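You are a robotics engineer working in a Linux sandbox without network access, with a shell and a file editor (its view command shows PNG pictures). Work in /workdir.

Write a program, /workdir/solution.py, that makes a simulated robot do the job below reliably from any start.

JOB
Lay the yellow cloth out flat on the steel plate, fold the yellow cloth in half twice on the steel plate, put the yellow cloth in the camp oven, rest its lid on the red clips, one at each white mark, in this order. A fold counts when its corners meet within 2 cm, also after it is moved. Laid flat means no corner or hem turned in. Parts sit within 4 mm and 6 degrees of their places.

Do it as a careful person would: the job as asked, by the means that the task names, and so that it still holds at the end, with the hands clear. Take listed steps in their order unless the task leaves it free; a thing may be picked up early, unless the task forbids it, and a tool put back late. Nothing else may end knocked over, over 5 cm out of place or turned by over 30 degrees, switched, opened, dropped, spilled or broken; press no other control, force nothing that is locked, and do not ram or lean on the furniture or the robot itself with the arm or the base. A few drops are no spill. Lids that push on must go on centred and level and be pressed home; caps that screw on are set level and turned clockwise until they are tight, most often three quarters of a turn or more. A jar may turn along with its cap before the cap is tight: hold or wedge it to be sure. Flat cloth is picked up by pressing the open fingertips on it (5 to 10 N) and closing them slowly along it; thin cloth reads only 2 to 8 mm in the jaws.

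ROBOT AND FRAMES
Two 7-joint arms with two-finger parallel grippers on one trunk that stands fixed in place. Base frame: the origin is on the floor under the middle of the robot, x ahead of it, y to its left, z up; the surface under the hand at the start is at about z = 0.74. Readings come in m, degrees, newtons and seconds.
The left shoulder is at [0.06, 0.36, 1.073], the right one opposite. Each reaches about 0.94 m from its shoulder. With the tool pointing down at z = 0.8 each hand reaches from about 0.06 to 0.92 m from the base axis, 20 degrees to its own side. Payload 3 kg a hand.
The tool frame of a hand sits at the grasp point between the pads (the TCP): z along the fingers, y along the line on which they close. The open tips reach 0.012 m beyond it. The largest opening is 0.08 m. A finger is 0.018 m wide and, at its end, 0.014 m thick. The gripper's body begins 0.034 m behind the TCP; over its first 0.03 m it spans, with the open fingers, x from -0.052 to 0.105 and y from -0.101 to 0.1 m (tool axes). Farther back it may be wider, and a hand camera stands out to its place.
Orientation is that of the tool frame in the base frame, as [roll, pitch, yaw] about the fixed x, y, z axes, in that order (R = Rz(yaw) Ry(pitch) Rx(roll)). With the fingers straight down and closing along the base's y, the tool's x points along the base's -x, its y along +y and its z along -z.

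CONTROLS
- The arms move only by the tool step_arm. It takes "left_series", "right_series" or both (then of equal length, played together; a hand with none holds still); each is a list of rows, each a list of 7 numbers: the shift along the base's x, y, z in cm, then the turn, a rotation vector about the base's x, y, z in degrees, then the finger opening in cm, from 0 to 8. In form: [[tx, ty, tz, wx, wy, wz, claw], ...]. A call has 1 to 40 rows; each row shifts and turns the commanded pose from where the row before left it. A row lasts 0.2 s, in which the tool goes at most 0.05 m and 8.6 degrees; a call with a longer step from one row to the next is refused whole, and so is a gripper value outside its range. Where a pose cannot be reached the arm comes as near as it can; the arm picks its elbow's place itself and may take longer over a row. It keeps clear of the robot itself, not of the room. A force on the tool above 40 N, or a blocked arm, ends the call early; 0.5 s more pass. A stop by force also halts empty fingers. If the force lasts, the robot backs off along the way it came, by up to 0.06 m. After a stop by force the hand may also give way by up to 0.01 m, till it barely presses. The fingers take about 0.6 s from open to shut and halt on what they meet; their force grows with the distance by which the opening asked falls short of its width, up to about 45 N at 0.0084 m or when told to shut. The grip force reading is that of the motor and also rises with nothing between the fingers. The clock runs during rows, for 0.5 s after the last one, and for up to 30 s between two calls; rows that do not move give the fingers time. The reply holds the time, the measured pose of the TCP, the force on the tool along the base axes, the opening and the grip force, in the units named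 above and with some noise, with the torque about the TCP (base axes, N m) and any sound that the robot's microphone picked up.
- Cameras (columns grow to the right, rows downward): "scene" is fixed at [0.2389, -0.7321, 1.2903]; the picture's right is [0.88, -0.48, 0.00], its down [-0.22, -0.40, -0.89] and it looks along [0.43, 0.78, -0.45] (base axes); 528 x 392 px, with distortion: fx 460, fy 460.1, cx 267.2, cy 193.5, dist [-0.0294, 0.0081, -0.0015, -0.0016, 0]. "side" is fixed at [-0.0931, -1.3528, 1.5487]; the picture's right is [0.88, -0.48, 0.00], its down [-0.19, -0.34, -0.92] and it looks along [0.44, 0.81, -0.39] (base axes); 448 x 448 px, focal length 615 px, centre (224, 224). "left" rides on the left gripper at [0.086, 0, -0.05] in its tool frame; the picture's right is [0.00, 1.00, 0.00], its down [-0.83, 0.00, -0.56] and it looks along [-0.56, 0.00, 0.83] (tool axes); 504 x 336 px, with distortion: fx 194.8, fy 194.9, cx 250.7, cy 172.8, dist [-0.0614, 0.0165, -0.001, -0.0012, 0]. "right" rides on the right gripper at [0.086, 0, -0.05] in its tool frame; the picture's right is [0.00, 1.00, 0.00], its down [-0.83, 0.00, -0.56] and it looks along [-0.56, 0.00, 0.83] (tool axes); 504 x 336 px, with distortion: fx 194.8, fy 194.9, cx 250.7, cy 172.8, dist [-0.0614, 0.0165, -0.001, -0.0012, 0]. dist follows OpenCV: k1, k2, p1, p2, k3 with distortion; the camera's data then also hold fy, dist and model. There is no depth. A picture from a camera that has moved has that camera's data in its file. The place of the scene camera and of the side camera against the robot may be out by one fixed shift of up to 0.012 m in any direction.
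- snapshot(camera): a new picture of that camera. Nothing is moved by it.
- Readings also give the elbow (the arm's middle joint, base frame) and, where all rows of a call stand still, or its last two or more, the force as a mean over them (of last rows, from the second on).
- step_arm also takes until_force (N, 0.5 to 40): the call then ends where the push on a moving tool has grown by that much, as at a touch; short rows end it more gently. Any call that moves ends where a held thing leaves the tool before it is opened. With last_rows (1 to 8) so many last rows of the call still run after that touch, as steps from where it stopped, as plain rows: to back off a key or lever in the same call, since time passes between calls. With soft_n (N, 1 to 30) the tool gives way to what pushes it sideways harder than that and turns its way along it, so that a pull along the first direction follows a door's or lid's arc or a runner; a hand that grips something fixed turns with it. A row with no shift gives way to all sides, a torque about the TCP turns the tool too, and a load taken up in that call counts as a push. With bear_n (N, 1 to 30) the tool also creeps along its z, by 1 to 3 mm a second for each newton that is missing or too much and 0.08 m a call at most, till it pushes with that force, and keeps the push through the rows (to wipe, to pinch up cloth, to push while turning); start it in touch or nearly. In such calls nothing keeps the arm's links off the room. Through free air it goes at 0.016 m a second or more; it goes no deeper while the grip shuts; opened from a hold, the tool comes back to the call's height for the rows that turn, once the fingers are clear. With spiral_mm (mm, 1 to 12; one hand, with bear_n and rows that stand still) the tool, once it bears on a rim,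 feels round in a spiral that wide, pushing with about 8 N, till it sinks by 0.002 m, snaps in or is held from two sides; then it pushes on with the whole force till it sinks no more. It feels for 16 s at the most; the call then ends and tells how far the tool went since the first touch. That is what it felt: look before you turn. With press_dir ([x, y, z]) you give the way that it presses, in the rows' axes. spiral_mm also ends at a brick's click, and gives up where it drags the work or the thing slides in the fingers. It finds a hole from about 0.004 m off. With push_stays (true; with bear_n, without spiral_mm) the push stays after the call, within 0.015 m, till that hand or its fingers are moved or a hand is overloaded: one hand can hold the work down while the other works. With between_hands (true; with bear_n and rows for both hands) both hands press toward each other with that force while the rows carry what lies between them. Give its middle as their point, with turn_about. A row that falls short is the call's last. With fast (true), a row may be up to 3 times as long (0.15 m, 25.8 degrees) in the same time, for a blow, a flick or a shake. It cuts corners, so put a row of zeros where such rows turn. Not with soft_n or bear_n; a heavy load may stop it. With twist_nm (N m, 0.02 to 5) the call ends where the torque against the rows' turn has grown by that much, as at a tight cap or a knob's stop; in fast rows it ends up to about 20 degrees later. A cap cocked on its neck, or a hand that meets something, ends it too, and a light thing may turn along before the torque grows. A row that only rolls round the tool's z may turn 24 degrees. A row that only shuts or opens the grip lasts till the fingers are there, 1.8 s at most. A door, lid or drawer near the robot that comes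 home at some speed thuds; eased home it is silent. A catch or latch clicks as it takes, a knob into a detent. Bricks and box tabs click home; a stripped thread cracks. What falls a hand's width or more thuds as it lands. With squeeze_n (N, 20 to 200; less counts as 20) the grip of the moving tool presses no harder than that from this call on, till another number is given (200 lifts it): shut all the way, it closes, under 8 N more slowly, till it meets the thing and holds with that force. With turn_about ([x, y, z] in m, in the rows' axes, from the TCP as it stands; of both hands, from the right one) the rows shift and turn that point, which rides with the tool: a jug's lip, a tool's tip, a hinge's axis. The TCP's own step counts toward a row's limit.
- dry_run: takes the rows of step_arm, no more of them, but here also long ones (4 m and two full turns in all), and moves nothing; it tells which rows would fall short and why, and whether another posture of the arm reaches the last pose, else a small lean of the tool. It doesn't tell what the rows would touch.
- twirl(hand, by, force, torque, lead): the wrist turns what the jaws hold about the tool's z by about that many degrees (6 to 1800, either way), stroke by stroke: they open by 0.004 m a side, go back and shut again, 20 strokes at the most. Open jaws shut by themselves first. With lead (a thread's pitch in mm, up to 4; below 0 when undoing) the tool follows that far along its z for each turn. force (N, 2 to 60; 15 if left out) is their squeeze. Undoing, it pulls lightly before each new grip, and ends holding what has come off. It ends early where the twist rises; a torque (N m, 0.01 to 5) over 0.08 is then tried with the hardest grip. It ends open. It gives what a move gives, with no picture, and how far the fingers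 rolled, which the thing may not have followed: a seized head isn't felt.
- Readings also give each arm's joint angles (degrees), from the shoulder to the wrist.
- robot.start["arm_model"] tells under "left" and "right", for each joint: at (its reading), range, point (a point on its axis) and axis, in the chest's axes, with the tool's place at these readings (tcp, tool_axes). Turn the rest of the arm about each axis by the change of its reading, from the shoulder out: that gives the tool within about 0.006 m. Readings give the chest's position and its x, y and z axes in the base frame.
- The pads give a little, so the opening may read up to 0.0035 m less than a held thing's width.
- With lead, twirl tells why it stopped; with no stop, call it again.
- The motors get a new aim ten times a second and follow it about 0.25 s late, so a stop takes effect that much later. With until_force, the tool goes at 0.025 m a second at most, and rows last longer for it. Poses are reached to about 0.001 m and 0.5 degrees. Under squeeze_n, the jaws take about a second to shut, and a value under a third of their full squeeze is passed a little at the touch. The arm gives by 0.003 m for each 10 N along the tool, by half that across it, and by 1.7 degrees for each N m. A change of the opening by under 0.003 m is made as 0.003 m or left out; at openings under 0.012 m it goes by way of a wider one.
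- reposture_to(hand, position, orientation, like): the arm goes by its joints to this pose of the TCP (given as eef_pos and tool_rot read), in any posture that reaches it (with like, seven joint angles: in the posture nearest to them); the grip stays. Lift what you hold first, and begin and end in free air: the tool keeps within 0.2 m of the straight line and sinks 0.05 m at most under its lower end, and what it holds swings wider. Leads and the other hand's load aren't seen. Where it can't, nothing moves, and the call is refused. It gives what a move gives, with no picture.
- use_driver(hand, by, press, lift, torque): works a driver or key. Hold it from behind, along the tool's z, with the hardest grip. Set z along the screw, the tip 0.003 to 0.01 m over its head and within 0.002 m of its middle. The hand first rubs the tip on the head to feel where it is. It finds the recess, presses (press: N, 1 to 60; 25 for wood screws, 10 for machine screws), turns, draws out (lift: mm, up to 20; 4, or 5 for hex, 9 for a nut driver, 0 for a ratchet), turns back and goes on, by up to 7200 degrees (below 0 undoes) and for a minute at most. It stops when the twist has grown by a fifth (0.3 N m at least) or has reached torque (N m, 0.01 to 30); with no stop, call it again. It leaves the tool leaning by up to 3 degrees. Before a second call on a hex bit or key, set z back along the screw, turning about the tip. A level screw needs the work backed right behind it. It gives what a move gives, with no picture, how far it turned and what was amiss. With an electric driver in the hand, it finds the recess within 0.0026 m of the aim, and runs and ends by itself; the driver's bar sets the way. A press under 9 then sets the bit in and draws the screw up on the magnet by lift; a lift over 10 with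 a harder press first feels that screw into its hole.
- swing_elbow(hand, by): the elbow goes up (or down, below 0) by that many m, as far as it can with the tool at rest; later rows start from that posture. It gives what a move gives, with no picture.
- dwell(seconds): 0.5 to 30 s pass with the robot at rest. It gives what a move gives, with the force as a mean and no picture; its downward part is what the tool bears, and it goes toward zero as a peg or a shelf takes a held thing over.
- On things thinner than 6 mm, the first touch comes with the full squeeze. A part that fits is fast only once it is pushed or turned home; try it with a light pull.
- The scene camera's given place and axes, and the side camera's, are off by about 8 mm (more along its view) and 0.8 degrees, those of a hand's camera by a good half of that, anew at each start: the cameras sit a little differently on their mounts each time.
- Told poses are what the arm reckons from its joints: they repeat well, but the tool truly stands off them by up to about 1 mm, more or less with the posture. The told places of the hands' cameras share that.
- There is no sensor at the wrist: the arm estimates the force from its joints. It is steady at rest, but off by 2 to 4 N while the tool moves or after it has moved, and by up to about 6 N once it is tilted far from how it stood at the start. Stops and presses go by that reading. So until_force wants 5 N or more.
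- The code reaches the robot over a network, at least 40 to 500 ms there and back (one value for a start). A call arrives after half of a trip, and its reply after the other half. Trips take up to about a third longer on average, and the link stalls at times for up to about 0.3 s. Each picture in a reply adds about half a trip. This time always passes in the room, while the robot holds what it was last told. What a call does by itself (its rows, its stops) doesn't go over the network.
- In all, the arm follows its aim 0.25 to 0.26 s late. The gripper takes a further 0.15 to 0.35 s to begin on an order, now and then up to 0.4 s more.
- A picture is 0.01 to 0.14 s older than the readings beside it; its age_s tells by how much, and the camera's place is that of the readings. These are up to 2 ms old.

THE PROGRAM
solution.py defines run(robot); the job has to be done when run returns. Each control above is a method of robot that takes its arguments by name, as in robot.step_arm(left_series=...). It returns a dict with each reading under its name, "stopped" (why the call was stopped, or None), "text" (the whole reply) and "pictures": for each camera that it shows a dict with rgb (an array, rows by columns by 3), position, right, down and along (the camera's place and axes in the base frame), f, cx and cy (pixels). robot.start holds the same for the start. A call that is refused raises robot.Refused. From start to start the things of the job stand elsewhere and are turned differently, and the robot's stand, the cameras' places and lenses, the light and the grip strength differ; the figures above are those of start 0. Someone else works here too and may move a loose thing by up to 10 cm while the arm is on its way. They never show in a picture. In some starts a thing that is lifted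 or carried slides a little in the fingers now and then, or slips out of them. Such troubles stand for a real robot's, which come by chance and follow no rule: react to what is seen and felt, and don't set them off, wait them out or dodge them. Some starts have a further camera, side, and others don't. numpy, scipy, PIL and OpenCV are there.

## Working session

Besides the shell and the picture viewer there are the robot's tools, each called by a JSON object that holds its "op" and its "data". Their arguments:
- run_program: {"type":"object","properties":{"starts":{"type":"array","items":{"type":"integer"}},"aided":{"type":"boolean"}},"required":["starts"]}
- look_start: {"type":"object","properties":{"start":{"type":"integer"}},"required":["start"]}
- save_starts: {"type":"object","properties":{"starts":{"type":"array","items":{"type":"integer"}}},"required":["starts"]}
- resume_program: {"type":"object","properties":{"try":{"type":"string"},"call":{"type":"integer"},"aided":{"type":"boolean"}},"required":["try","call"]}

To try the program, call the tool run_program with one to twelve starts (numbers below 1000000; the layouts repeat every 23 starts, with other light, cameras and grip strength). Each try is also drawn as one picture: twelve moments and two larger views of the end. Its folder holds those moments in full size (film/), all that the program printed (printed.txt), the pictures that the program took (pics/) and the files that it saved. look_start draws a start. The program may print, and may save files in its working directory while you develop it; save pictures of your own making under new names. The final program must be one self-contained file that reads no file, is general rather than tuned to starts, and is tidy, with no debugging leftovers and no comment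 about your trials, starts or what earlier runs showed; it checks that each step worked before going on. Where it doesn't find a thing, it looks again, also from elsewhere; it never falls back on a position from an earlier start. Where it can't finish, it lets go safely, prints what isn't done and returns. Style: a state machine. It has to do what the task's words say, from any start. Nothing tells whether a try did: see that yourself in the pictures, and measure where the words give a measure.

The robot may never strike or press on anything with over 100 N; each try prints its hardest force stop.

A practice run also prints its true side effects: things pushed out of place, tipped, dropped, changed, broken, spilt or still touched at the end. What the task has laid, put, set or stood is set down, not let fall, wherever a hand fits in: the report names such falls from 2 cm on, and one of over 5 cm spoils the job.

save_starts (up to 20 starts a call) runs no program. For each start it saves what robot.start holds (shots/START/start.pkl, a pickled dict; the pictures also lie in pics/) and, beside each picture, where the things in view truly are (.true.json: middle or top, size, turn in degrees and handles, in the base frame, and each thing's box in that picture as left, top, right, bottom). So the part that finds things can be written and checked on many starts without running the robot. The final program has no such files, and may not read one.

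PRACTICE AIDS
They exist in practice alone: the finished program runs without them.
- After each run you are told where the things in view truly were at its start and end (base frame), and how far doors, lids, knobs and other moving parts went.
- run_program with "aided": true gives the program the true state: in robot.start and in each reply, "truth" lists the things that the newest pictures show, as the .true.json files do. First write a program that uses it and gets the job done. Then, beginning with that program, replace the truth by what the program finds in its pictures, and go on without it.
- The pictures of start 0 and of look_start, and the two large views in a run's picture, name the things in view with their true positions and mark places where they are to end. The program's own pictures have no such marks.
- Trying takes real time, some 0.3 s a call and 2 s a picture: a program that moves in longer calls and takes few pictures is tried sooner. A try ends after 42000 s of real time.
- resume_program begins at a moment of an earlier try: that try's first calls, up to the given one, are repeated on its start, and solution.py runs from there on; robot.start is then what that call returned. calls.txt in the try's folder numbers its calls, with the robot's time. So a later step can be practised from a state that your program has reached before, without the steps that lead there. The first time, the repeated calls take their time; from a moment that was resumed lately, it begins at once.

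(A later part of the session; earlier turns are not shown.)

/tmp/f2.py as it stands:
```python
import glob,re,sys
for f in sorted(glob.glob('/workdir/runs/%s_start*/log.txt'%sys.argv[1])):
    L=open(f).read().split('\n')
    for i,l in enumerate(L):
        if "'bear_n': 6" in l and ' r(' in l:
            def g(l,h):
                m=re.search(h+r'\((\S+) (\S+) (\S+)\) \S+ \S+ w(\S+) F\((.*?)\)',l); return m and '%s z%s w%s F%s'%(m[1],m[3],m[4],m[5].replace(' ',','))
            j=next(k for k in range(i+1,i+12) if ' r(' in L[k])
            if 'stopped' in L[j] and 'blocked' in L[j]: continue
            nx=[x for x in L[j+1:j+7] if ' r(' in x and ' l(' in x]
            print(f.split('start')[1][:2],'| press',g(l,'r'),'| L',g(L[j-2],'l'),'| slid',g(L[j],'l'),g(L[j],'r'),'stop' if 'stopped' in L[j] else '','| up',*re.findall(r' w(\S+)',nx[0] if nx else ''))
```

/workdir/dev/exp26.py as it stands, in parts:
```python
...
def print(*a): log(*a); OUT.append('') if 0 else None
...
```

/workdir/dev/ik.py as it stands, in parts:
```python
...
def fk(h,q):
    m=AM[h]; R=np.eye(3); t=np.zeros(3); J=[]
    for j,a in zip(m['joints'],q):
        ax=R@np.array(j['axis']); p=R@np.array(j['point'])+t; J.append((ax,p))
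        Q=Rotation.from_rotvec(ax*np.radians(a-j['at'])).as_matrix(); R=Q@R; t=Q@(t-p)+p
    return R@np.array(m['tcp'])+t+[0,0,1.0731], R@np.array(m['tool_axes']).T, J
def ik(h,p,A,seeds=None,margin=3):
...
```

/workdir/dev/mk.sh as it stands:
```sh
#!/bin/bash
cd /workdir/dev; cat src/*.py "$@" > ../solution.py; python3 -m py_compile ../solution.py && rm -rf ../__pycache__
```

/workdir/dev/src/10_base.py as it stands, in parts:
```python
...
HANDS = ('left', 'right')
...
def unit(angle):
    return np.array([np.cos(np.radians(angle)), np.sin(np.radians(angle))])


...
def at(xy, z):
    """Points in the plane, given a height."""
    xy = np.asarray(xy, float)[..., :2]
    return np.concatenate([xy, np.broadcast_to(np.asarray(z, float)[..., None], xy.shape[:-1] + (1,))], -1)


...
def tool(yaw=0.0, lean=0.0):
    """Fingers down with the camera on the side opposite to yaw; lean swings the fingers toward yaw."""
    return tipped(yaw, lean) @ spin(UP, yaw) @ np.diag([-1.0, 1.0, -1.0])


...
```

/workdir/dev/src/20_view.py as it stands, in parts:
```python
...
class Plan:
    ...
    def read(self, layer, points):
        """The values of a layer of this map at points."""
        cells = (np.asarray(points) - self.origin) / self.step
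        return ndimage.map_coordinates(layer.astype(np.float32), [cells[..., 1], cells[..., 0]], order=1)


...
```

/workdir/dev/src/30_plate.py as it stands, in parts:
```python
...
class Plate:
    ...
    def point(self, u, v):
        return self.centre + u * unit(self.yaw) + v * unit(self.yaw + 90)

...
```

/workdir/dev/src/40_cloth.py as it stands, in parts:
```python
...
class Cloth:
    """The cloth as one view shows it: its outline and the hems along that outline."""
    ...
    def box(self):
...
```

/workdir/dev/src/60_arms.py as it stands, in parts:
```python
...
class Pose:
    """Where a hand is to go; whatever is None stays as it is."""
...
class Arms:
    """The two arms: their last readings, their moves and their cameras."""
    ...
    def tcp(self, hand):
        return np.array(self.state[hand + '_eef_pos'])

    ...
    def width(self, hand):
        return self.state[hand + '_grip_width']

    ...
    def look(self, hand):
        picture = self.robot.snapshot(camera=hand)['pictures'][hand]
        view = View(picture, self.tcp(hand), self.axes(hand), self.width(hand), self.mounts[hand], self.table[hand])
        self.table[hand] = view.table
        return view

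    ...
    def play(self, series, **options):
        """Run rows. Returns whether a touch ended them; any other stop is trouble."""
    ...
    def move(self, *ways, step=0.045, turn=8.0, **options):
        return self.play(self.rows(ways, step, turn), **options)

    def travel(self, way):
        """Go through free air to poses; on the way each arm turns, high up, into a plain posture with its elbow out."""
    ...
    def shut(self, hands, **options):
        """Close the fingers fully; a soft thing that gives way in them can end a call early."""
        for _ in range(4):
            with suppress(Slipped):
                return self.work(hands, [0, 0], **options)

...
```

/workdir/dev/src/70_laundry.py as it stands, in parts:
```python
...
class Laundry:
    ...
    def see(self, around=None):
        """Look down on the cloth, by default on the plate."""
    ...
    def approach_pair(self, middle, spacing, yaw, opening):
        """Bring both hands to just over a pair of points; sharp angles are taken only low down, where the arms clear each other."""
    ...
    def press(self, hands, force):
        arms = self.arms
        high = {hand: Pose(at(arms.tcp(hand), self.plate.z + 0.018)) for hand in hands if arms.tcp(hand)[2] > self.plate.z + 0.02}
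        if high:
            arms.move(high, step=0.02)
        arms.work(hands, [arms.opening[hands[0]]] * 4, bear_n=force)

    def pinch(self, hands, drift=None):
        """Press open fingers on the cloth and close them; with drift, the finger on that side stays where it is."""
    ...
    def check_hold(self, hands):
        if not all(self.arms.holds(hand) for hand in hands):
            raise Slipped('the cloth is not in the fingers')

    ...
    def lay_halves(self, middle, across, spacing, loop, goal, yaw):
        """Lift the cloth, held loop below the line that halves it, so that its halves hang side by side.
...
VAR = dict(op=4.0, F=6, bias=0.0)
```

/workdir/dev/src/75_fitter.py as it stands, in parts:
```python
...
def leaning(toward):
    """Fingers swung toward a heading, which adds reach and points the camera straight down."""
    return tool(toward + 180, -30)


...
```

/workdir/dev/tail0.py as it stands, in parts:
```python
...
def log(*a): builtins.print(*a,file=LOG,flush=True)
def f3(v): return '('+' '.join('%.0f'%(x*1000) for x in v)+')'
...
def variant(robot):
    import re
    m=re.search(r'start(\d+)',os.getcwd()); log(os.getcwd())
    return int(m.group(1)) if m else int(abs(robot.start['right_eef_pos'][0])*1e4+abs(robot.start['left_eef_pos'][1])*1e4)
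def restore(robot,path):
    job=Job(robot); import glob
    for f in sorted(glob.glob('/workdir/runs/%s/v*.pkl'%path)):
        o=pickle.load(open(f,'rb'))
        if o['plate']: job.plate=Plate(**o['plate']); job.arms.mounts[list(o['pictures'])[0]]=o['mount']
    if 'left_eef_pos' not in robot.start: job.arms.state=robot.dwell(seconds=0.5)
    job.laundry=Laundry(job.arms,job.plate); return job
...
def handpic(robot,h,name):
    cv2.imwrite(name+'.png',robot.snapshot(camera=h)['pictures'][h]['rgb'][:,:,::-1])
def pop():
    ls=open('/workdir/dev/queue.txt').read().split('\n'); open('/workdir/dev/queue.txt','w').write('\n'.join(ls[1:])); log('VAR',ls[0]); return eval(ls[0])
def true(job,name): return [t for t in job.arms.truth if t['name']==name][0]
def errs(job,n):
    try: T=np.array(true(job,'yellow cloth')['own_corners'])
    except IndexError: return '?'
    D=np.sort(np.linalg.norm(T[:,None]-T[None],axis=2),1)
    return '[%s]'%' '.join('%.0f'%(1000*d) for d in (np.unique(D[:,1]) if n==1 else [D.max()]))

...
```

```bash
cd /workdir/dev; cat > /tmp/t.py <<'E'
exec(open('/workdir/dev/ik.py').read())
np.set_printoptions(precision=0,suppress=True,linewidth=200)
def ikq3(h,p,A,q3,seed):
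    def res(q):
        x,R,_=fk(h,q); return np.r_[(x-p)*1000,Rotation.from_matrix(R@A.T).as_rotvec(degrees=True)*3,q[2]-q3]
    r=least_squares(res,seed); return np.sqrt(2*r.cost),r.x
for p in [(0.549,-0.344,0.811),(0.591,-0.348,0.779),(0.59,-0.12,0.779),(0.549,-0.237,0.92),(0.59,-0.348,0.93),(0.70,-0.256,0.989),(0.66,-0.25,0.85)]:
    for q3 in (-40,0,20,40,60,80):
        e,q=ikq3('right',np.array(p),leaning(0),q3,[-q3*.7,30,q3,120,-60*np.sign(q3),20,-130 if q3>0 else -200]); 
        _,_,J=fk('right',q); print(p,q3,'%.1f'%e,q,'elbow',(J[3][1]+[0,0,1.073])*1000)
E
python3 /tmp/t.py
```

```text
(0.549, -0.344, 0.811) -40 0.0 [  53.   30.  -40.  135.  132.   11. -289.] elbow [ 232. -222. 1314.]
(0.549, -0.344, 0.811) 0 0.0 [   3.   25.    0.  152.    3.  -27. -180.] elbow [ 267. -349. 1325.]
(0.549, -0.344, 0.811) 20 0.0 [ -26.   25.   20.  131. -143.    6.  -48.] elbow [ 254. -422. 1328.]
(0.549, -0.344, 0.811) 40 0.0 [ -48.   29.   40.  135. -130.   13.  -69.] elbow [ 240. -482. 1317.]
(0.549, -0.344, 0.811) 60 0.0 [ -71.   44.   60.  139. -123.   28.  -89.] elbow [ 210. -572. 1271.]
(0.549, -0.344, 0.811) 80 6.1 [ -94.   96.   74.  146. -132.   69. -121.] elbow [ 116. -677. 1019.]
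(0.591, -0.348, 0.779) -40 0.0 [  51.   41.  -40.  127.  127.   16. -280.] elbow [ 261. -194. 1270.]
(0.591, -0.348, 0.779) 0 0.0 [   2.   33.   -0.  143.    2.  -26. -180.] elbow [ 302. -351. 1292.]
(0.591, -0.348, 0.779) 20 0.0 [ -26.   34.   20.  123. -137.    7.  -57.] elbow [ 288. -442. 1292.]
(0.591, -0.348, 0.779) 40 0.0 [ -48.   41.   40.  128. -126.   17.  -78.] elbow [ 268. -514. 1272.]
(0.591, -0.348, 0.779) 60 0.0 [ -70.   59.   60.  132. -124.   36.  -98.] elbow [ 226. -612. 1198.]
(0.591, -0.348, 0.779) 80 7.5 [ -92.  110.   73.  138. -138.   74. -130.] elbow [ 127. -651.  941.]
(0.59, -0.12, 0.779) -40 0.0 [  77.   51.  -40.  119.  102.    6. -226.] elbow [ 176.  -94. 1222.]
(0.59, -0.12, 0.779) 0 0.0 [  39.   40.   -0.  120.   75.  -19. -219.] elbow [ 269. -192. 1260.]
(0.59, -0.12, 0.779) 20 0.0 [   1.   36.   20.  120. -105.   19.  -65.] elbow [ 309. -329. 1282.]
(0.59, -0.12, 0.779) 40 0.0 [ -18.   43.   40.  122. -109.   31.  -71.] elbow [ 324. -392. 1262.]
(0.59, -0.12, 0.779) 60 0.0 [ -37.   60.   60.  124. -116.   49.  -80.] elbow [ 337. -479. 1197.]
(0.59, -0.12, 0.779) 80 0.0 [ -59.  123.   80.  131. -150.   93. -114.] elbow [ 262. -538.  889.]
(0.549, -0.237, 0.92) -40 5.3 [  68.   11.  -41.  148.   59.   -8. -212.] elbow [ 155. -268. 1372.]
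(0.549, -0.237, 0.92) 0 0.0 [  27.   13.   -0.  128.  131.  -17. -288.] elbow [ 197. -291. 1361.]
(0.549, -0.237, 0.92) 20 0.0 [-14.   5.  20. 144. -78.   4. -98.] elbow [ 170. -359. 1381.]
(0.549, -0.237, 0.92) 40 0.0 [-34.   7.  40. 144. -81.   7. -96.] elbow [ 171. -371. 1380.]
(0.549, -0.237, 0.92) 60 0.0 [-54.  10.  60. 144. -85.  10. -95.] elbow [ 174. -395. 1377.]
(0.549, -0.237, 0.92) 80 0.0 [-72.  26.  80. 143. -93.  25. -94.] elbow [ 184. -477. 1352.]
(0.59, -0.348, 0.93) -40 0.0 [  51.   10.  -40.  143.   62.   -0. -229.] elbow [ 175. -302. 1373.]
(0.59, -0.348, 0.93) 0 0.0 [  -5.    6.   -0.  148.  -31.   -4. -153.] elbow [ 176. -369. 1378.]
(0.59, -0.348, 0.93) 20 0.0 [ -28.    8.   20.  144.  -54.   -2. -134.] elbow [ 178. -390. 1376.]
(0.59, -0.348, 0.93) 40 0.0 [ -48.   10.   40.  142.  -66.    1. -124.] elbow [ 177. -412. 1373.]
(0.59, -0.348, 0.93) 60 0.0 [ -68.   16.   60.  140.  -78.    8. -117.] elbow [ 174. -451. 1365.]
(0.59, -0.348, 0.93) 80 0.0 [ -85.   38.   80.  140.  -93.   28. -114.] elbow [ 158. -559. 1312.]
(0.7, -0.256, 0.989) -40 0.0 [  51.   18.  -40.  125.   19.   13. -183.] elbow [ 202. -271. 1353.]
(0.7, -0.256, 0.989) 0 0.0 [   8.   14.   -0.  125.  -19.   13. -155.] elbow [ 214. -338. 1360.]
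(0.7, -0.256, 0.989) 20 0.0 [ -12.   15.   20.  123.  -33.   15. -145.] elbow [ 219. -366. 1358.]
(0.7, -0.256, 0.989) 40 0.0 [ -32.   19.   40.  122.  -47.   19. -135.] elbow [ 224. -400. 1352.]
(0.7, -0.256, 0.989) 60 0.0 [ -50.   28.   60.  120.  -63.   27. -126.] elbow [ 233. -453. 1334.]
(0.7, -0.256, 0.989) 80 0.0 [ -62.   50.   80.  118.  -85.   47. -119.] elbow [ 250. -543. 1266.]
(0.66, -0.25, 0.85) -40 0.0 [  59.   39.  -40.  121.   88.    9. -234.] elbow [ 233. -177. 1280.]
(0.66, -0.25, 0.85) 0 5.6 [  23.   30.   -2.  126.   58.  -10. -220.] elbow [ 272. -275. 1307.]
(0.66, -0.25, 0.85) 20 0.0 [-16.  30.  20. 121. -88.   9. -95.] elbow [ 283. -394. 1309.]
(0.66, -0.25, 0.85) 40 0.0 [-34.  35.  40. 121. -95.  19. -96.] elbow [ 284. -447. 1294.]
(0.66, -0.25, 0.85) 60 0.0 [ -51.   49.   60.  122. -103.   34. -100.] elbow [ 282. -522. 1249.]
(0.66, -0.25, 0.85) 80 0.0 [ -65.   84.   80.  125. -119.   65. -112.] elbow [ 266. -613. 1091.]
```

```bash
cd /workdir/dev; cat exp27.py; echo ----; cat exp28.py; echo ---; cat exp25.py; cat > exp29.py <<'E'
def run(robot):
    k=variant(robot); A=Arms(robot); h='right'
    def J(s): print(s,np.round(A.state[h+'_joint angles']).astype(int).tolist(),f3(A.tcp(h)),f3(A.state[h+'_elbow']))
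    def rp(place,axes,like):
        try: A.state=robot.reposture_to(hand=h,position=list(map(float,place)),orientation=Rotation.from_matrix(axes).as_euler('xyz',degrees=True).tolist(),**({'like':like} if like else {})); return True
        except robot.Refused as e: print('REF',str(e)[:260])
    A.move({'left':Pose((0.55,0.4,1.0))})
    L=leaning(0)
    def visit(y,tag):
        for p in [(0.549,-0.237,0.913),(0.549,y,0.811),(0.591,y,0.78),(0.591,y,0.81),(0.591,y,0.93),(0.70,-0.256,0.989)]:
            try: A.move({h:Pose(p,L)})
            except Trouble as t: print(t)
            if p[2] in (0.78,0.93,0.989): J(tag)
    if k==0:
        A.travel({h:Pose(np.array((0.70,-0.256,0.989)),L,8)}); J('old')
        for p in [(0.549,-0.237,0.913),(0.549,-0.344,0.811),(0.591,-0.348,0.78),(0.591,-0.348,0.81),(0.591,-0.348,0.93)]: A.move({h:Pose(p,L)})
        J('flip?')
        for p,ax,like in [((0.7,-0.256,0.989),L,[-6,20,15,110,0,50,-171]),((0.7,-0.256,0.989),L,[-50,28,60,120,-63,27,-126]),((0.62,-0.34,0.98),L,[-68,16,60,140,-78,8,-117]),((0.62,-0.34,1.0),tool(90),[-10,10,15,130,0,40,-90])]:
            if rp(p,ax,like): J('ok'); break
    else:
        out=(0,45,60,70)[k]
        rp((0.70,-0.256,0.989),L,[9-out,20,out,110,0,50,-171]); J('out%d'%out)
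        visit(-0.348,'a'); visit(-0.12,'b')
E
./mk.sh tail0.py exp29.py
```

```text
def sideviews(job):
    A=job.arms; p=A.tcp('left')
    for d in ((0,0.13,0),(0,-0.13,0)):
        A.move({'left':Pose(p+d)},{'left':Pose()},{'left':Pose()}); TAG[0]='side'; A.look('left')
def run(robot):
    job=restore(robot,'065_start0'); L=job.laundry; P=job.plate
    def see(t,side=True):
        TAG[0]=t; b=L.see().box(); log(b)
        if side: sideviews(job)
        return b
    try:
        b=see('before')
        L.iron(b.corner(1),b.yaw+135); b=see('ironed')
        L.iron(b.corner(2),b.yaw-135); b=see('ironed2',False)
        L.slide(b.centre,P.point(-0.015,0.045),90); b=see('turned',False)
        L.iron(b.corner(1),b.yaw+135); L.iron(b.corner(2),b.yaw-135); b=see('ironed3')
        L.fold_square(b); b=see('f1'); log('F1',errs(job,1))
        L.fold_strip(b); b=see('f2'); log('F2',errs(job,2),VAR)
    except Exception: log(traceback.format_exc())
----
def run(robot):
    job=restore(robot,'065_start0'); L=job.laundry; P=job.plate
    def see(t,side=True):
        TAG[0]=t; b=L.see().box(); return b
    try:
        b=see('before')
        for v in (dict(h=0.007,iron=8,n=5,**{'in':0.017}),dict(h=0.007,iron=20,n=15,**{'in':0.017}),dict(h=0.007,iron=20,n=15,**{'in':0.008})):
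            VAR.update(v); L.iron(b.corner(1),b.yaw+135); TAG[0]='on'; job.arms.look('left'); b=see('ironed')
    except Exception: log(traceback.format_exc())
---
def ridge(self, middle, spacing, across, layers):
    arms=self.arms; self.outward=spacing<NARROW; op=VAR['op']
    self.approach_pair(middle, spacing, across, op if layers>1 else 3.5)
    if layers==1:
        self.pinch(HANDS); return 0.017
    self.press(HANDS, VAR['F'])
    self.pinch(('left',)); PIC(self)
    a=at(unit(across+90),0)
    arms.move({'left':Pose(arms.tcp('left')+VAR['lift']*UP+VAR['pre']*a)},step=0.004)
    ops=[op,*np.arange(op-0.4,0.2,-0.4),0,0]; d=100*VAR['travel']/len(ops)*a
    try: arms.play({'left':[[*d,0,0,0,0]]*len(ops),'right':[[*d,0,0,0,o] for o in ops]})
    except Slipped: log('slipped')
    arms.work(('right',),[0,0]); PIC(self)
    VAR['w']=[round(1000*arms.width(h),1) for h in HANDS]
    return op/200
Laundry.take_ridge=ridge
NP=[0]
def PIC(L): handpic(L.arms.robot,'right','o%d'%NP[0]); NP[0]+=1
def stow(job,b,V):
    L=job.laundry; pl=job.plate; arms=job.arms; robot=arms.robot
    oven=np.array(true(job,'camp oven')['centre'][:2]); n=unit(pl.yaw); edge=-0.215
    u,v=pl.local(b.centre); start=pl.point(u+b.size[0]/2+0.025,v); goal=pl.point(edge-V['over']+b.size[0]+0.009,v)
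    L.approach('left',Pose(start,tool(pl.yaw),7)); L.press(('left',),3)
    arms.move({'left':Pose(at(goal,arms.tcp('left')[2]))},step=0.008,bear_n=3)
    arms.move({'left':Pose(arms.tcp('left')+at(0.01*n,0))},{'left':Pose(arms.tcp('left')+at(0.01*n,0.05))})
    TAG[0]='pushed'; c=L.see(); print('pushed',errs(job,2),tcloth(arms.truth)); scene(robot,'over')
    t=V['tilt']; A=tipped(pl.yaw,t)@tool(pl.yaw+90); v=pl.local(c.centre)[1]+V['side']
    def tips(u,h,op=None): return {'right':Pose(L.spot(edge+u,v,h+0.003)-TIP*A[:,2],A,op)}
    arms.move({'left':L.aside('left')})
    arms.travel({'right':Pose(L.spot(edge+0.02,v,0.16),tool(pl.yaw+90),7)})
    arms.move(tips(-0.02,0.07),tips(-0.035,0.0),step=0.03)
    arms.arrive(tips(0.008,-0.004),step=0.012); handpic(robot,'right','e0')
    try: arms.move(tips(-0.005,0.002,0),step=0.002)
    except Slipped: log('slipped')
    arms.work(('right',),[0,0]); w=arms.width('right'); handpic(robot,'right','e1')
    az=heading(oven-SHOULDER['right'])-90-15
    def way(a,z,l=0): return {'right':Pose(at(oven+a*unit(az)+V['side']*unit(az-90),z),tool(az+90,l))}
    arms.move({'right':Pose(L.spot(edge+0.01,v,0.07),tipped(pl.yaw,t-15)@tool(pl.yaw+90))},{'right':Pose(L.spot(edge+0.06,v,0.14),tipped(pl.yaw,15)@tool(pl.yaw+90))},{'right':Pose(L.spot(edge+0.09,v-0.02,0.19),tool(pl.yaw+90))},step=0.015,turn=5)
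    arms.move(way(-0.19,0.93,15),way(-0.18,0.905,10),step=0.015,turn=5)
    arms.work(('right',),[0]*3); scene(robot,'hang')
    arms.move(way(-0.11,0.88,5),way(-0.03,0.835),way(0.01,0.812),step=0.012); scene(robot,'mid')
    arms.move(way(0.055,0.806),step=0.012)
    arms.work(('right',),[1,2,3,4,4])
    arms.rise(('right',),0.95)
    TAG[0]='oven'; F=Fitter(arms,pl); F.look_down('right',oven,1.05,opening=8); print('w%.1f'%(w*1000),errs(job,2),tcloth(arms.truth),f3(oven))
def run(robot):
    job=restore(robot,'032_start3'); arms=job.arms; L=job.laundry; pl=job.plate
    V=pop()
    try:
        TAG[0]='fold1'; b=Cloth(arms.look('left'),pl.point(-0.02,0.04),0.28,pl).box()
        VAR.update(V); sp=V['sp']
        L.fold(b.centre+(b.size[0]/2-V['mg']-sp/2)*unit(b.yaw),b.yaw-90,sp,2,pl.point(-0.115,0.055),pl.yaw-3)
        TAG[0]='stack'; b=L.see().box(); log(b); print(VAR['w'],errs(job,2),tcloth(arms.truth),f3(b.size))
        stow(job,b,V)
    except Trouble as e: log(traceback.format_exc()); print(e)
```

{"op": "run_program", "data": {"starts": [0,1,2,3], "aided": true}}

```text
start 0: the program ran to its end; ended at 17 s after 10 calls; force stops 0; side effects: none; picture: runs/069_start0/film.png
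truly, at the start (base frame, m): yellow cloth middle [0.676, 0.537, 0.759], its own corners [[0.672, 0.545, 0.741], [0.682, 0.451, 0.746], [0.697, 0.455, 0.763], [0.602, 0.611, 0.741]], 29% lying open; steel plate top [0.765, 0.085, 0.74], turned -90.0 degrees; oven top [0.825, -0.208, 0.766], turned -99.0 degrees; camp oven middle [0.825, -0.208, 0.786], turned -99.0 degrees; rim clip middle [0.591, -0.112, 0.76], turned -87.0 degrees; rim clip middle [0.594, -0.166, 0.76], turned -87.0 degrees; rim clip middle [0.597, -0.22, 0.76], turned -87.0 degrees; rim clip middle [0.6, -0.274, 0.76], turned -87.0 degrees; rim clip middle [0.603, -0.328, 0.76], turned -87.0 degrees; camp oven lid middle [0.945, 0.444, 0.766], turned -88.0 degrees; clip board middle [0.597, -0.22, 0.752], turned -87.0 degrees
truly, at the end (base frame, m): yellow cloth middle [0.676, 0.537, 0.759], its own corners [[0.672, 0.545, 0.741], [0.682, 0.451, 0.746], [0.697, 0.455, 0.763], [0.602, 0.611, 0.741]], 29% lying open; steel plate top [0.765, 0.085, 0.74], turned -90.0 degrees; oven top [0.825, -0.208, 0.766], turned -99.0 degrees; camp oven middle [0.825, -0.208, 0.786], turned -99.0 degrees; rim clip middle [0.591, -0.112, 0.76], turned -87.0 degrees; rim clip middle [0.594, -0.166, 0.76], turned -87.0 degrees; rim clip middle [0.597, -0.22, 0.76], turned -87.0 degrees; rim clip middle [0.6, -0.274, 0.76], turned -87.0 degrees; rim clip middle [0.603, -0.328, 0.76], turned -87.0 degrees; camp oven lid middle [0.945, 0.444, 0.766], turned -88.0 degrees; clip board middle [0.597, -0.22, 0.752], turned -87.0 degrees
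old [-16, 15, 23, 123, -35, 15, -143] (700 -256 989) (219 -371 1358)
flip? [35, 19, -46, 123, -126, -20, -53] (591 -348 929) (223 -317 1353)
ok [-15, 15, 23, 123, -35, 15, -143] (700 -256 988) (220 -370 1358)

start 1: the program ran to its end; ended at 24 s after 14 calls; force stops 0; side effects: none; picture: runs/069_start1/film.png
truly, at the start (base frame, m): yellow cloth middle [0.676, 0.537, 0.759], its own corners [[0.671, 0.546, 0.741], [0.682, 0.451, 0.746], [0.697, 0.456, 0.763], [0.602, 0.611, 0.741]], 29% lying open; steel plate top [0.765, 0.085, 0.74], turned -90.0 degrees; oven top [0.84, -0.272, 0.766], turned -82.0 degrees; camp oven middle [0.84, -0.272, 0.786], turned -82.0 degrees; rim clip middle [0.617, -0.126, 0.76], turned -93.0 degrees; rim clip middle [0.614, -0.18, 0.76], turned -93.0 degrees; rim clip middle [0.611, -0.234, 0.76], turned -93.0 degrees; rim clip middle [0.608, -0.288, 0.76], turned -93.0 degrees; rim clip middle [0.605, -0.342, 0.76], turned -93.0 degrees; camp oven lid middle [0.941, 0.435, 0.766], turned -87.0 degrees; clip board middle [0.611, -0.234, 0.752], turned -93.0 degrees
truly, at the end (base frame, m): yellow cloth middle [0.676, 0.537, 0.759], its own corners [[0.671, 0.546, 0.741], [0.682, 0.451, 0.746], [0.697, 0.456, 0.763], [0.602, 0.611, 0.741]], 29% lying open; steel plate top [0.765, 0.085, 0.74], turned -90.0 degrees; oven top [0.84, -0.272, 0.766], turned -82.0 degrees; camp oven middle [0.84, -0.272, 0.786], turned -82.0 degrees; rim clip middle [0.617, -0.126, 0.76], turned -93.0 degrees; rim clip middle [0.614, -0.18, 0.76], turned -93.0 degrees; rim clip middle [0.611, -0.234, 0.76], turned -93.0 degrees; rim clip middle [0.608, -0.288, 0.76], turned -93.0 degrees; rim clip middle [0.605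, -0.342, 0.76], turned -93.0 degrees; camp oven lid middle [0.941, 0.435, 0.766], turned -87.0 degrees; clip board middle [0.611, -0.234, 0.752], turned -93.0 degrees
out45 [-16, 15, 23, 123, -34, 15, -144] (699 -256 988) (219 -371 1358)
a [-20, 33, 14, 122, -140, 4, -50] (591 -347 781) (292 -421 1295)
a [34, 18, -44, 124, -126, -20, -54] (591 -348 931) (221 -322 1355)
a pose is out of reach
a [29, 31, -27, 90, -162, -33, -4] (683 -270 980) (276 -284 1306)
b [53, 44, -35, 107, -133, -11, -13] (591 -121 781) (260 -173 1251)
b [73, 39, -60, 105, -137, -29, -6] (590 -120 930) (196 -160 1293)
a pose is out of reach
b [37, 32, -31, 90, -164, -33, 3] (672 -221 975) (267 -256 1303)

start 2: the program ran to its end; ended at 25 s after 14 calls; force stops 0; side effects: none; picture: runs/069_start2/film.png
truly, at the start (base frame, m): yellow cloth middle [0.676, 0.537, 0.759], its own corners [[0.671, 0.546, 0.741], [0.682, 0.451, 0.746], [0.697, 0.456, 0.763], [0.602, 0.611, 0.741]], 29% lying open; steel plate top [0.765, 0.085, 0.74], turned -90.0 degrees; oven top [0.83, -0.287, 0.766], turned -94.0 degrees; camp oven middle [0.83, -0.287, 0.786], turned -94.0 degrees; rim clip middle [0.625, -0.119, 0.76], turned -92.0 degrees; rim clip middle [0.623, -0.173, 0.76], turned -92.0 degrees; rim clip middle [0.621, -0.227, 0.76], turned -92.0 degrees; rim clip middle [0.619, -0.281, 0.76], turned -92.0 degrees; rim clip middle [0.617, -0.335, 0.76], turned -92.0 degrees; camp oven lid middle [0.946, 0.441, 0.766], turned -89.0 degrees; clip board middle [0.621, -0.227, 0.752], turned -92.0 degrees
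truly, at the end (base frame, m): yellow cloth middle [0.676, 0.537, 0.759], its own corners [[0.671, 0.546, 0.741], [0.682, 0.451, 0.746], [0.697, 0.456, 0.763], [0.602, 0.611, 0.741]], 29% lying open; steel plate top [0.765, 0.085, 0.74], turned -90.0 degrees; oven top [0.83, -0.287, 0.766], turned -94.0 degrees; camp oven middle [0.83, -0.287, 0.786], turned -94.0 degrees; rim clip middle [0.625, -0.119, 0.76], turned -92.0 degrees; rim clip middle [0.623, -0.173, 0.76], turned -92.0 degrees; rim clip middle [0.621, -0.227, 0.76], turned -92.0 degrees; rim clip middle [0.619, -0.281, 0.76], turned -92.0 degrees; rim clip middle [0.617, -0.335, 0.76], turned -92.0 degrees; camp oven lid middle [0.946, 0.441, 0.766], turned -89.0 degrees; clip board middle [0.621, -0.227, 0.752], turned -92.0 degrees
out60 [-15, 15, 23, 123, -34, 15, -144] (700 -256 989) (220 -370 1358)
a [-21, 33, 15, 122, -140, 5, -52] (590 -349 780) (291 -426 1295)
a [38, 20, -48, 124, -124, -21, -55] (592 -348 929) (224 -312 1351)
a pose is out of reach
a [28, 31, -26, 89, -164, -33, -2] (683 -271 980) (277 -285 1306)
b [54, 45, -36, 108, -128, -11, -16] (591 -121 780) (258 -170 1250)
b [74, 40, -62, 106, -134, -30, -9] (590 -120 929) (195 -156 1289)
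a pose is out of reach
b [37, 32, -31, 90, -163, -33, 2] (673 -224 976) (268 -258 1303)

start 3: the program ran to its end; ended at 28 s after 14 calls; force stops 0; side effects: none; picture: runs/069_start3/film.png
truly, at the start (base frame, m): yellow cloth middle [0.676, 0.537, 0.759], its own corners [[0.671, 0.546, 0.741], [0.682, 0.451, 0.746], [0.697, 0.456, 0.763], [0.602, 0.611, 0.741]], 29% lying open; steel plate top [0.765, 0.085, 0.74], turned -90.0 degrees; oven top [0.815, -0.189, 0.766], turned -96.0 degrees; camp oven middle [0.815, -0.189, 0.786], turned -96.0 degrees; rim clip middle [0.605, -0.122, 0.76], turned -89.0 degrees; rim clip middle [0.606, -0.176, 0.76], turned -89.0 degrees; rim clip middle [0.607, -0.23, 0.76], turned -89.0 degrees; rim clip middle [0.608, -0.284, 0.76], turned -89.0 degrees; rim clip middle [0.609, -0.338, 0.76], turned -89.0 degrees; camp oven lid middle [0.929, 0.452, 0.766], turned -105.0 degrees; clip board middle [0.607, -0.23, 0.752], turned -89.0 degrees
truly, at the end (base frame, m): yellow cloth middle [0.676, 0.537, 0.759], its own corners [[0.671, 0.546, 0.741], [0.682, 0.451, 0.746], [0.697, 0.456, 0.763], [0.602, 0.611, 0.741]], 29% lying open; steel plate top [0.765, 0.085, 0.74], turned -90.0 degrees; oven top [0.815, -0.189, 0.766], turned -96.0 degrees; camp oven middle [0.815, -0.189, 0.786], turned -96.0 degrees; rim clip middle [0.605, -0.122, 0.76], turned -89.0 degrees; rim clip middle [0.606, -0.176, 0.76], turned -89.0 degrees; rim clip middle [0.607, -0.23, 0.76], turned -89.0 degrees; rim clip middle [0.608, -0.284, 0.76], turned -89.0 degrees; rim clip middle [0.609, -0.338, 0.76], turned -89.0 degrees; camp oven lid middle [0.929, 0.452, 0.766], turned -105.0 degrees; clip board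 middle [0.607, -0.23, 0.752], turned -89.0 degrees
out70 [-18, 16, 26, 123, -36, 16, -142] (700 -256 989) (221 -375 1357)
a [-23, 33, 17, 122, -139, 6, -53] (590 -349 779) (290 -432 1293)
a [-19, 7, 12, 145, -47, -3, -139] (591 -348 929) (179 -382 1376)
a [-16, 15, 24, 123, -35, 16, -143] (700 -255 989) (219 -371 1358)
b [7, 35, 13, 120, -103, 16, -64] (590 -120 780) (303 -311 1286)
b [1, 13, 20, 132, -64, 16, -102] (591 -120 930) (207 -330 1363)
b [-18, 16, 26, 123, -37, 16, -141] (701 -255 989) (221 -375 1357)
```

```bash
cd /workdir/dev; cat > exp29.py <<'E'
def run(robot):
    A=Arms(robot); h='right'
    def J(s): print(s,np.round(A.state[h+'_joint angles']).astype(int).tolist(),f3(A.tcp(h)),f3(A.state[h+'_elbow']))
    A.move({'left':Pose((0.55,0.4,1.0))})
    L=leaning(0)
    def visit(y,tag):
        for p in [(0.549,-0.237,0.913),(0.549,y,0.811),(0.591,y,0.78),(0.591,y,0.81),(0.591,y,0.93),(0.70,-0.256,0.989)]:
            try: A.move({h:Pose(p,L)})
            except Trouble as t: print(t)
            if p[2] in (0.913,0.78,0.93,0.989): J(tag)
    for by in (-0.03,-0.06):
        A.travel({h:Pose(np.array((0.70,-0.256,0.989)),L,8)})
        A.state=robot.swing_elbow(hand=h,by=by); J('sw')
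        visit(-0.348,'a'); visit(-0.348,'b')
    A.travel({h:Pose(np.array((0.70,-0.256,0.989)),L,8)})
    A.move({h:Pose((0.6,-0.2,0.85),L)}); J('low')
    A.state=robot.swing_elbow(hand=h,by=-0.06); J('sw')
    for i in range(3):
        for p in [(0.549,-0.348,0.811),(0.591,-0.348,0.78),(0.591,-0.348,0.87)]: A.move({h:Pose(p,L)},step=0.01)
        J('c')
E
./mk.sh tail0.py exp29.py
```

```text
(no output)
```

{"op": "run_program", "data": {"starts": [0], "aided": true}}

```text
start 0: the program ran to its end; ended at 71 s after 47 calls; force stops 0; side effects: none; picture: runs/070_start0/film.png
truly, at the start (base frame, m): yellow cloth middle [0.676, 0.537, 0.759], its own corners [[0.672, 0.545, 0.741], [0.682, 0.451, 0.746], [0.697, 0.455, 0.763], [0.602, 0.611, 0.741]], 29% lying open; steel plate top [0.765, 0.085, 0.74], turned -90.0 degrees; oven top [0.825, -0.208, 0.766], turned -99.0 degrees; camp oven middle [0.825, -0.208, 0.786], turned -99.0 degrees; rim clip middle [0.591, -0.112, 0.76], turned -87.0 degrees; rim clip middle [0.594, -0.166, 0.76], turned -87.0 degrees; rim clip middle [0.597, -0.22, 0.76], turned -87.0 degrees; rim clip middle [0.6, -0.274, 0.76], turned -87.0 degrees; rim clip middle [0.603, -0.328, 0.76], turned -87.0 degrees; camp oven lid middle [0.945, 0.444, 0.766], turned -88.0 degrees; clip board middle [0.597, -0.22, 0.752], turned -87.0 degrees
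truly, at the end (base frame, m): yellow cloth middle [0.676, 0.537, 0.759], its own corners [[0.672, 0.545, 0.741], [0.682, 0.451, 0.746], [0.697, 0.455, 0.763], [0.602, 0.611, 0.741]], 29% lying open; steel plate top [0.765, 0.085, 0.74], turned -90.0 degrees; oven top [0.825, -0.208, 0.766], turned -99.0 degrees; camp oven middle [0.825, -0.208, 0.786], turned -99.0 degrees; rim clip middle [0.591, -0.112, 0.76], turned -87.0 degrees; rim clip middle [0.594, -0.166, 0.76], turned -87.0 degrees; rim clip middle [0.597, -0.22, 0.76], turned -87.0 degrees; rim clip middle [0.6, -0.274, 0.76], turned -87.0 degrees; rim clip middle [0.603, -0.328, 0.76], turned -87.0 degrees; camp oven lid middle [0.945, 0.444, 0.766], turned -88.0 degrees; clip board middle [0.597, -0.22, 0.752], turned -87.0 degrees
sw [-51, 29, 62, 119, -65, 29, -124] (700 -256 989) (234 -461 1330)
a [-54, 12, 60, 143, -89, 12, -92] (549 -238 913) (181 -405 1373)
a [-52, 42, 43, 128, -125, 20, -82] (591 -348 780) (264 -527 1266)
a [-64, 14, 56, 141, -75, 6, -119] (591 -348 930) (175 -441 1368)
a [-49, 27, 59, 120, -63, 27, -126] (699 -256 989) (232 -449 1336)
b [-49, 11, 55, 143, -88, 10, -91] (549 -237 913) (180 -395 1375)
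b [-50, 41, 41, 128, -126, 18, -79] (591 -349 779) (266 -519 1270)
b [-61, 13, 52, 141, -73, 5, -120] (591 -348 930) (176 -433 1369)
b [-47, 25, 57, 120, -60, 26, -127] (699 -256 989) (230 -442 1339)
sw [-59, 41, 74, 118, -79, 40, -119] (700 -257 988) (244 -513 1296)
a [-72, 30, 80, 143, -96, 29, -93] (548 -237 914) (190 -498 1339)
a [-64, 52, 54, 130, -124, 28, -92] (591 -348 780) (243 -579 1232)
a [-81, 28, 74, 139, -88, 19, -114] (591 -348 930) (166 -514 1341)
a [-57, 37, 71, 118, -75, 35, -121] (700 -256 989) (241 -497 1308)
b [-69, 23, 76, 143, -94, 23, -92] (548 -238 913) (186 -463 1356)
b [-61, 49, 52, 130, -124, 27, -89] (591 -347 780) (249 -564 1243)
b [-76, 22, 68, 140, -83, 13, -115] (592 -349 930) (170 -482 1355)
b [-54, 33, 67, 119, -70, 32, -123] (700 -255 990) (238 -478 1320)
low [11, 23, -2, 127, -96, 4, -76] (600 -200 849) (256 -325 1332)
sw [-50, 45, 64, 131, -107, 37, -88] (600 -200 850) (276 -506 1270)
c [-69, 35, 61, 136, -105, 20, -100] (590 -349 870) (204 -533 1310)
c [-69, 35, 61, 136, -105, 20, -100] (591 -349 870) (205 -532 1310)
c [-68, 34, 61, 136, -105, 20, -100] (591 -348 870) (205 -530 1312)
```

```bash
cd /workdir/dev; python3 /tmp/f2.py 068; for a in 9:23 10:19 6:18 8:41 3:20 7:24; do s=${a%:*}; n=${a#*:}; echo $a $(grep snapshot ../runs/068_start$s/calls.txt | sed -n ${n}p | cut -c1-60); done
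```

```text
10 | press 613 z757 w39.8 F-2,-1,5 | L 716 z755 w4.2 F-0,3,8 | slid 742 z755 w4.2 F-6,2,-0 636 z757 w3.6 F1,2,3  | up 4.2 3.6
3/ | press 612 z757 w39.7 F-1,0,6 | L 716 z753 w2.6 F1,-0,6 | slid 742 z753 w2.6 F-5,-0,1 634 z758 w3.5 F4,1,3  | up 2.6 3.5
3/ | press 614 z757 w40.0 F-1,-0,5 | L 717 z753 w3.5 F-0,-0,8 | slid 742 z753 w3.5 F-6,0,1 633 z758 w2.0 F4,2,4  | up 3.5 2.0
5/ | press 612 z757 w39.7 F-0,2,4 | L 715 z755 w3.0 F-0,-3,7 | slid 741 z755 w3.0 F-6,-4,1 635 z757 w4.2 F4,-1,4  | up 3.0 4.2
5/ | press 614 z757 w40.2 F-1,-1,6 | L 717 z755 w4.6 F0,-2,6 | slid 742 z755 w4.6 F-8,-1,0 633 z758 w3.8 F5,1,5  | up 4.5 3.7
6/ | press 614 z757 w39.9 F-2,-2,5 | L 718 z756 w4.8 F-0,1,6 | slid 744 z756 w4.6 F-5,0,0 637 z757 w4.0 F1,-1,4  | up 4.4 3.8
6/ | press 611 z757 w39.9 F-1,-0,4 | L 715 z756 w2.9 F-0,1,6 | slid 742 z756 w2.9 F-4,-0,2 637 z757 w3.4 F1,-1,6  | up 2.9 3.4
6/ | press 619 z757 w40.1 F-2,-0,6 | L 722 z756 w4.6 F-1,0,8 | slid 747 z756 w4.4 F-9,2,4 639 z757 w2.1 F5,0,5  | up 4.4 2.1
7/ | press 615 z757 w40.3 F-2,-2,5 | L 718 z755 w4.6 F-1,1,7 | slid 742 z754 w4.2 F-6,0,5 636 z757 w4.2 F5,-0,3  | up 4.2 4.2
8/ | press 615 z757 w40.1 F-2,-0,4 | L 719 z755 w2.9 F-1,0,7 | slid 744 z755 w2.9 F-4,-0,4 636 z757 w2.3 F2,1,5  | up 2.9 2.3
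9/ | press 624 z756 w40.0 F-0,1,7 | L 728 z755 w2.9 F-0,2,7 | slid 755 z755 w2.9 F-4,2,2 649 z756 w2.3 F2,0,2  | up 2.9 2.3
9:23 176 298.5 s snapshot
10:19 156 259.2 s snapshot
6:18 139 260.1 s snapshot
8:41 504 937.7 s snapshot
3:20 155 313.7 s snapshot
7:24 183 290.3 s snapshot
```

```bash
cd /workdir/dev; cat > exp30.py <<'E'
def fold_strip(self, box):
    arms, spacing, ahead = self.arms, 0.105, unit(box.yaw); V=VAR
    middle = box.centre + (box.size[0] / 2 - 0.007 - spacing / 2) * ahead + V['bias'] * unit(box.yaw + 90)
    self.outward = True
    self.approach_pair(middle, spacing, box.yaw - 90, V['op'])
    self.press(HANDS if V['pin'] else ('left',), V['F'])
    self.pinch(('left',))
    arms.move({'left': Pose(arms.tcp('left') + at(V['pre'] * ahead, V['lift']))}, step=0.004)
    handpic(arms.robot,'right','o0')
    if not V['pin']: self.press(('right',), V['F'])
    openings = [*np.arange(V['op']-0.4, 0.2, -0.4), 0, 0, 0]
    row = np.r_[V['travel'] / (len(openings)-1) * ahead, 0, 0, 0, 0]; up=np.array([0,0,V['lift2']/(len(openings)-1),0,0,0])
    with suppress(Slipped):
        arms.play({'left': [[*((row+up)*(i>0)),0] for i in range(len(openings))], 'right': [[*(row*(i>0)),o] for i,o in enumerate(openings)]})
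    arms.shut(('right',)); handpic(arms.robot,'right','o1')
    self.check_hold(HANDS)
    VAR['w'] = '%.1f/%.1f' % tuple(1000 * arms.width(hand) for hand in HANDS)
    self.lay_halves(middle, box.yaw - 90, spacing, 0.02, self.plate.point(-0.105, 0.055), self.plate.yaw - 3)
def corners(job): return np.array(true(job,'yellow cloth')['own_corners'])
def run(robot):
    V=pop(); job=restore(robot,V['run']); L=job.laundry; P=job.plate
    VAR.update(dict(pin=1,pre=0.002,lift=0.004,lift2=0,travel=2.8)); VAR.update(V)
    np.set_printoptions(precision=0,suppress=True)
    try:
        TAG[0]='strip'; b=Cloth(job.arms.look('left'),P.point(-0.02,0.04),0.28,P).box(); S=corners(job)
        z=np.argsort(S[:,1]); R,Lf=z[:2],z[2:]; order=[Lf[np.argmax(S[Lf,2])],Lf[np.argmin(S[Lf,2])],R[np.argmin(S[R,2])],R[np.argmax(S[R,2])]]
        fold_strip(L,b); TAG[0]='stack'; b=L.see().box(); log(b); Q=1000*corners(job)[order]
        print(VAR['w'],errs(job,2),*(Q-Q.mean(0)),f3(b.size))
    except Exception: log(traceback.format_exc()); print('EXC')
E
./mk.sh tail0.py exp30.py; cat > queue.txt <<'E'
dict(run='068_start9')
dict(run='068_start9',lift=0.016,pre=-0.002)
dict(run='068_start9',pin=0,lift=0.016,pre=0)
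dict(run='068_start9',pin=0,lift=0.03,pre=-0.004)
E
```

```text
(no output)
```

{"op": "resume_program", "data": {"try": "068_start9", "call": 176, "aided": true}}

```text
start 9: the program ran to its end; ended at 368 s after 29 calls; force stops 1, the hardest at 42 N; side effects: none; picture: runs/071_start9/film.png
truly, at the start (base frame, m): yellow cloth middle [0.676, 0.537, 0.759], its own corners [[0.671, 0.546, 0.741], [0.682, 0.451, 0.746], [0.697, 0.456, 0.763], [0.602, 0.611, 0.741]], 29% lying open; steel plate top [0.765, 0.085, 0.74], turned -90.0 degrees; oven top [0.806, -0.208, 0.766], turned -90.0 degrees; camp oven middle [0.806, -0.208, 0.786], turned -90.0 degrees; rim clip middle [0.608, -0.117, 0.76], turned -93.0 degrees; rim clip middle [0.605, -0.171, 0.76], turned -93.0 degrees; rim clip middle [0.602, -0.225, 0.76], turned -93.0 degrees; rim clip middle [0.599, -0.279, 0.76], turned -93.0 degrees; rim clip middle [0.596, -0.333, 0.76], turned -93.0 degrees; camp oven lid middle [0.945, 0.444, 0.766], turned -86.0 degrees; clip board middle [0.602, -0.225, 0.752], turned -93.0 degrees
truly, at the end (base frame, m): yellow cloth middle [0.643, 0.141, 0.744], its own corners [[0.542, 0.139, 0.741], [0.543, 0.133, 0.741], [0.585, 0.064, 0.744], [0.587, 0.067, 0.741]], 32% lying open; steel plate top [0.765, 0.085, 0.74], turned -90.0 degrees; oven top [0.806, -0.208, 0.766], turned -90.0 degrees; camp oven middle [0.806, -0.208, 0.786], turned -90.0 degrees; rim clip middle [0.608, -0.117, 0.76], turned -93.0 degrees; rim clip middle [0.605, -0.171, 0.76], turned -93.0 degrees; rim clip middle [0.602, -0.225, 0.76], turned -93.0 degrees; rim clip middle [0.599, -0.279, 0.76], turned -93.0 degrees; rim clip middle [0.596,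 -0.333, 0.76], turned -93.0 degrees; camp oven lid middle [0.945, 0.444, 0.766], turned -86.0 degrees; clip board middle [0.602, -0.225, 0.752], turned -93.0 degrees
3.9/2.3 [87] [ 21. -37.   2.] [-21.  32.  -1.] [-22.  38.  -1.] [ 23. -34.  -1.] (172 153)
```

{"op": "resume_program", "data": {"try": "068_start9", "call": 176, "aided": true}}

```text
start 9: the program ran to its end; ended at 361 s after 29 calls; force stops 0; side effects: none; picture: runs/072_start9/film.png
truly, at the start (base frame, m): yellow cloth middle [0.676, 0.537, 0.759], its own corners [[0.671, 0.546, 0.741], [0.682, 0.451, 0.746], [0.697, 0.456, 0.763], [0.602, 0.611, 0.741]], 29% lying open; steel plate top [0.765, 0.085, 0.74], turned -90.0 degrees; oven top [0.806, -0.208, 0.766], turned -90.0 degrees; camp oven middle [0.806, -0.208, 0.786], turned -90.0 degrees; rim clip middle [0.608, -0.117, 0.76], turned -93.0 degrees; rim clip middle [0.605, -0.171, 0.76], turned -93.0 degrees; rim clip middle [0.602, -0.225, 0.76], turned -93.0 degrees; rim clip middle [0.599, -0.279, 0.76], turned -93.0 degrees; rim clip middle [0.596, -0.333, 0.76], turned -93.0 degrees; camp oven lid middle [0.945, 0.444, 0.766], turned -86.0 degrees; clip board middle [0.602, -0.225, 0.752], turned -93.0 degrees
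truly, at the end (base frame, m): yellow cloth middle [0.651, 0.14, 0.745], its own corners [[0.553, 0.124, 0.741], [0.555, 0.122, 0.742], [0.589, 0.071, 0.744], [0.592, 0.068, 0.741]], 30% lying open; steel plate top [0.765, 0.085, 0.74], turned -90.0 degrees; oven top [0.806, -0.208, 0.766], turned -90.0 degrees; camp oven middle [0.806, -0.208, 0.786], turned -90.0 degrees; rim clip middle [0.608, -0.117, 0.76], turned -93.0 degrees; rim clip middle [0.605, -0.171, 0.76], turned -93.0 degrees; rim clip middle [0.602, -0.225, 0.76], turned -93.0 degrees; rim clip middle [0.599, -0.279, 0.76], turned -93.0 degrees; rim clip middle [0.596, -0.333, 0.76], turned -93.0 degrees; camp oven lid middle [0.945, 0.444, 0.766], turned -86.0 degrees; clip board middle [0.602, -0.225, 0.752], turned -93.0 degrees
2.9/2.1 [68] [ 17. -25.   2.] [-17.  26.   0.] [-19.  28.  -1.] [ 20. -28.  -1.] (168 144)
```

{"op": "resume_program", "data": {"try": "068_start9", "call": 176, "aided": true}}

```text
start 9: the program ran to its end; ended at 320 s after 11 calls; force stops 0; side effects: ov cloth is still touched; picture: runs/073_start9/film.png
truly, at the start (base frame, m): yellow cloth middle [0.676, 0.537, 0.759], its own corners [[0.671, 0.546, 0.741], [0.682, 0.451, 0.746], [0.697, 0.456, 0.763], [0.602, 0.611, 0.741]], 29% lying open; steel plate top [0.765, 0.085, 0.74], turned -90.0 degrees; oven top [0.806, -0.208, 0.766], turned -90.0 degrees; camp oven middle [0.806, -0.208, 0.786], turned -90.0 degrees; rim clip middle [0.608, -0.117, 0.76], turned -93.0 degrees; rim clip middle [0.605, -0.171, 0.76], turned -93.0 degrees; rim clip middle [0.602, -0.225, 0.76], turned -93.0 degrees; rim clip middle [0.599, -0.279, 0.76], turned -93.0 degrees; rim clip middle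 [0.596, -0.333, 0.76], turned -93.0 degrees; camp oven lid middle [0.945, 0.444, 0.766], turned -86.0 degrees; clip board middle [0.602, -0.225, 0.752], turned -93.0 degrees
truly, at the end (base frame, m): yellow cloth middle [0.665, 0.117, 0.743], its own corners [[0.629, -0.031, 0.741], [0.589, 0.244, 0.741], [0.588, 0.25, 0.745], [0.617, -0.023, 0.748]], 50% lying open; steel plate top [0.765, 0.085, 0.74], turned -90.0 degrees; oven top [0.806, -0.208, 0.766], turned -90.0 degrees; camp oven middle [0.806, -0.208, 0.786], turned -90.0 degrees; rim clip middle [0.608, -0.117, 0.76], turned -93.0 degrees; rim clip middle [0.605, -0.171, 0.76], turned -93.0 degrees; rim clip middle [0.602, -0.225, 0.76], turned -93.0 degrees; rim clip middle [0.599, -0.279, 0.76], turned -93.0 degrees; rim clip middle [0.596, -0.333, 0.76], turned -93.0 degrees; camp oven lid middle [0.945, 0.444, 0.766], turned -86.0 degrees; clip board middle [0.602, -0.225, 0.752], turned -93.0 degrees; camp oven leaflet middle [1.088, 0.012, 0.873], turned -96.0 degrees; burner head middle [0.875, 0.075, 0.388], turned -90.0 degrees; gas knob middle [0.875, 0.14, 0.381], turned -90.0 degrees
EXC
```

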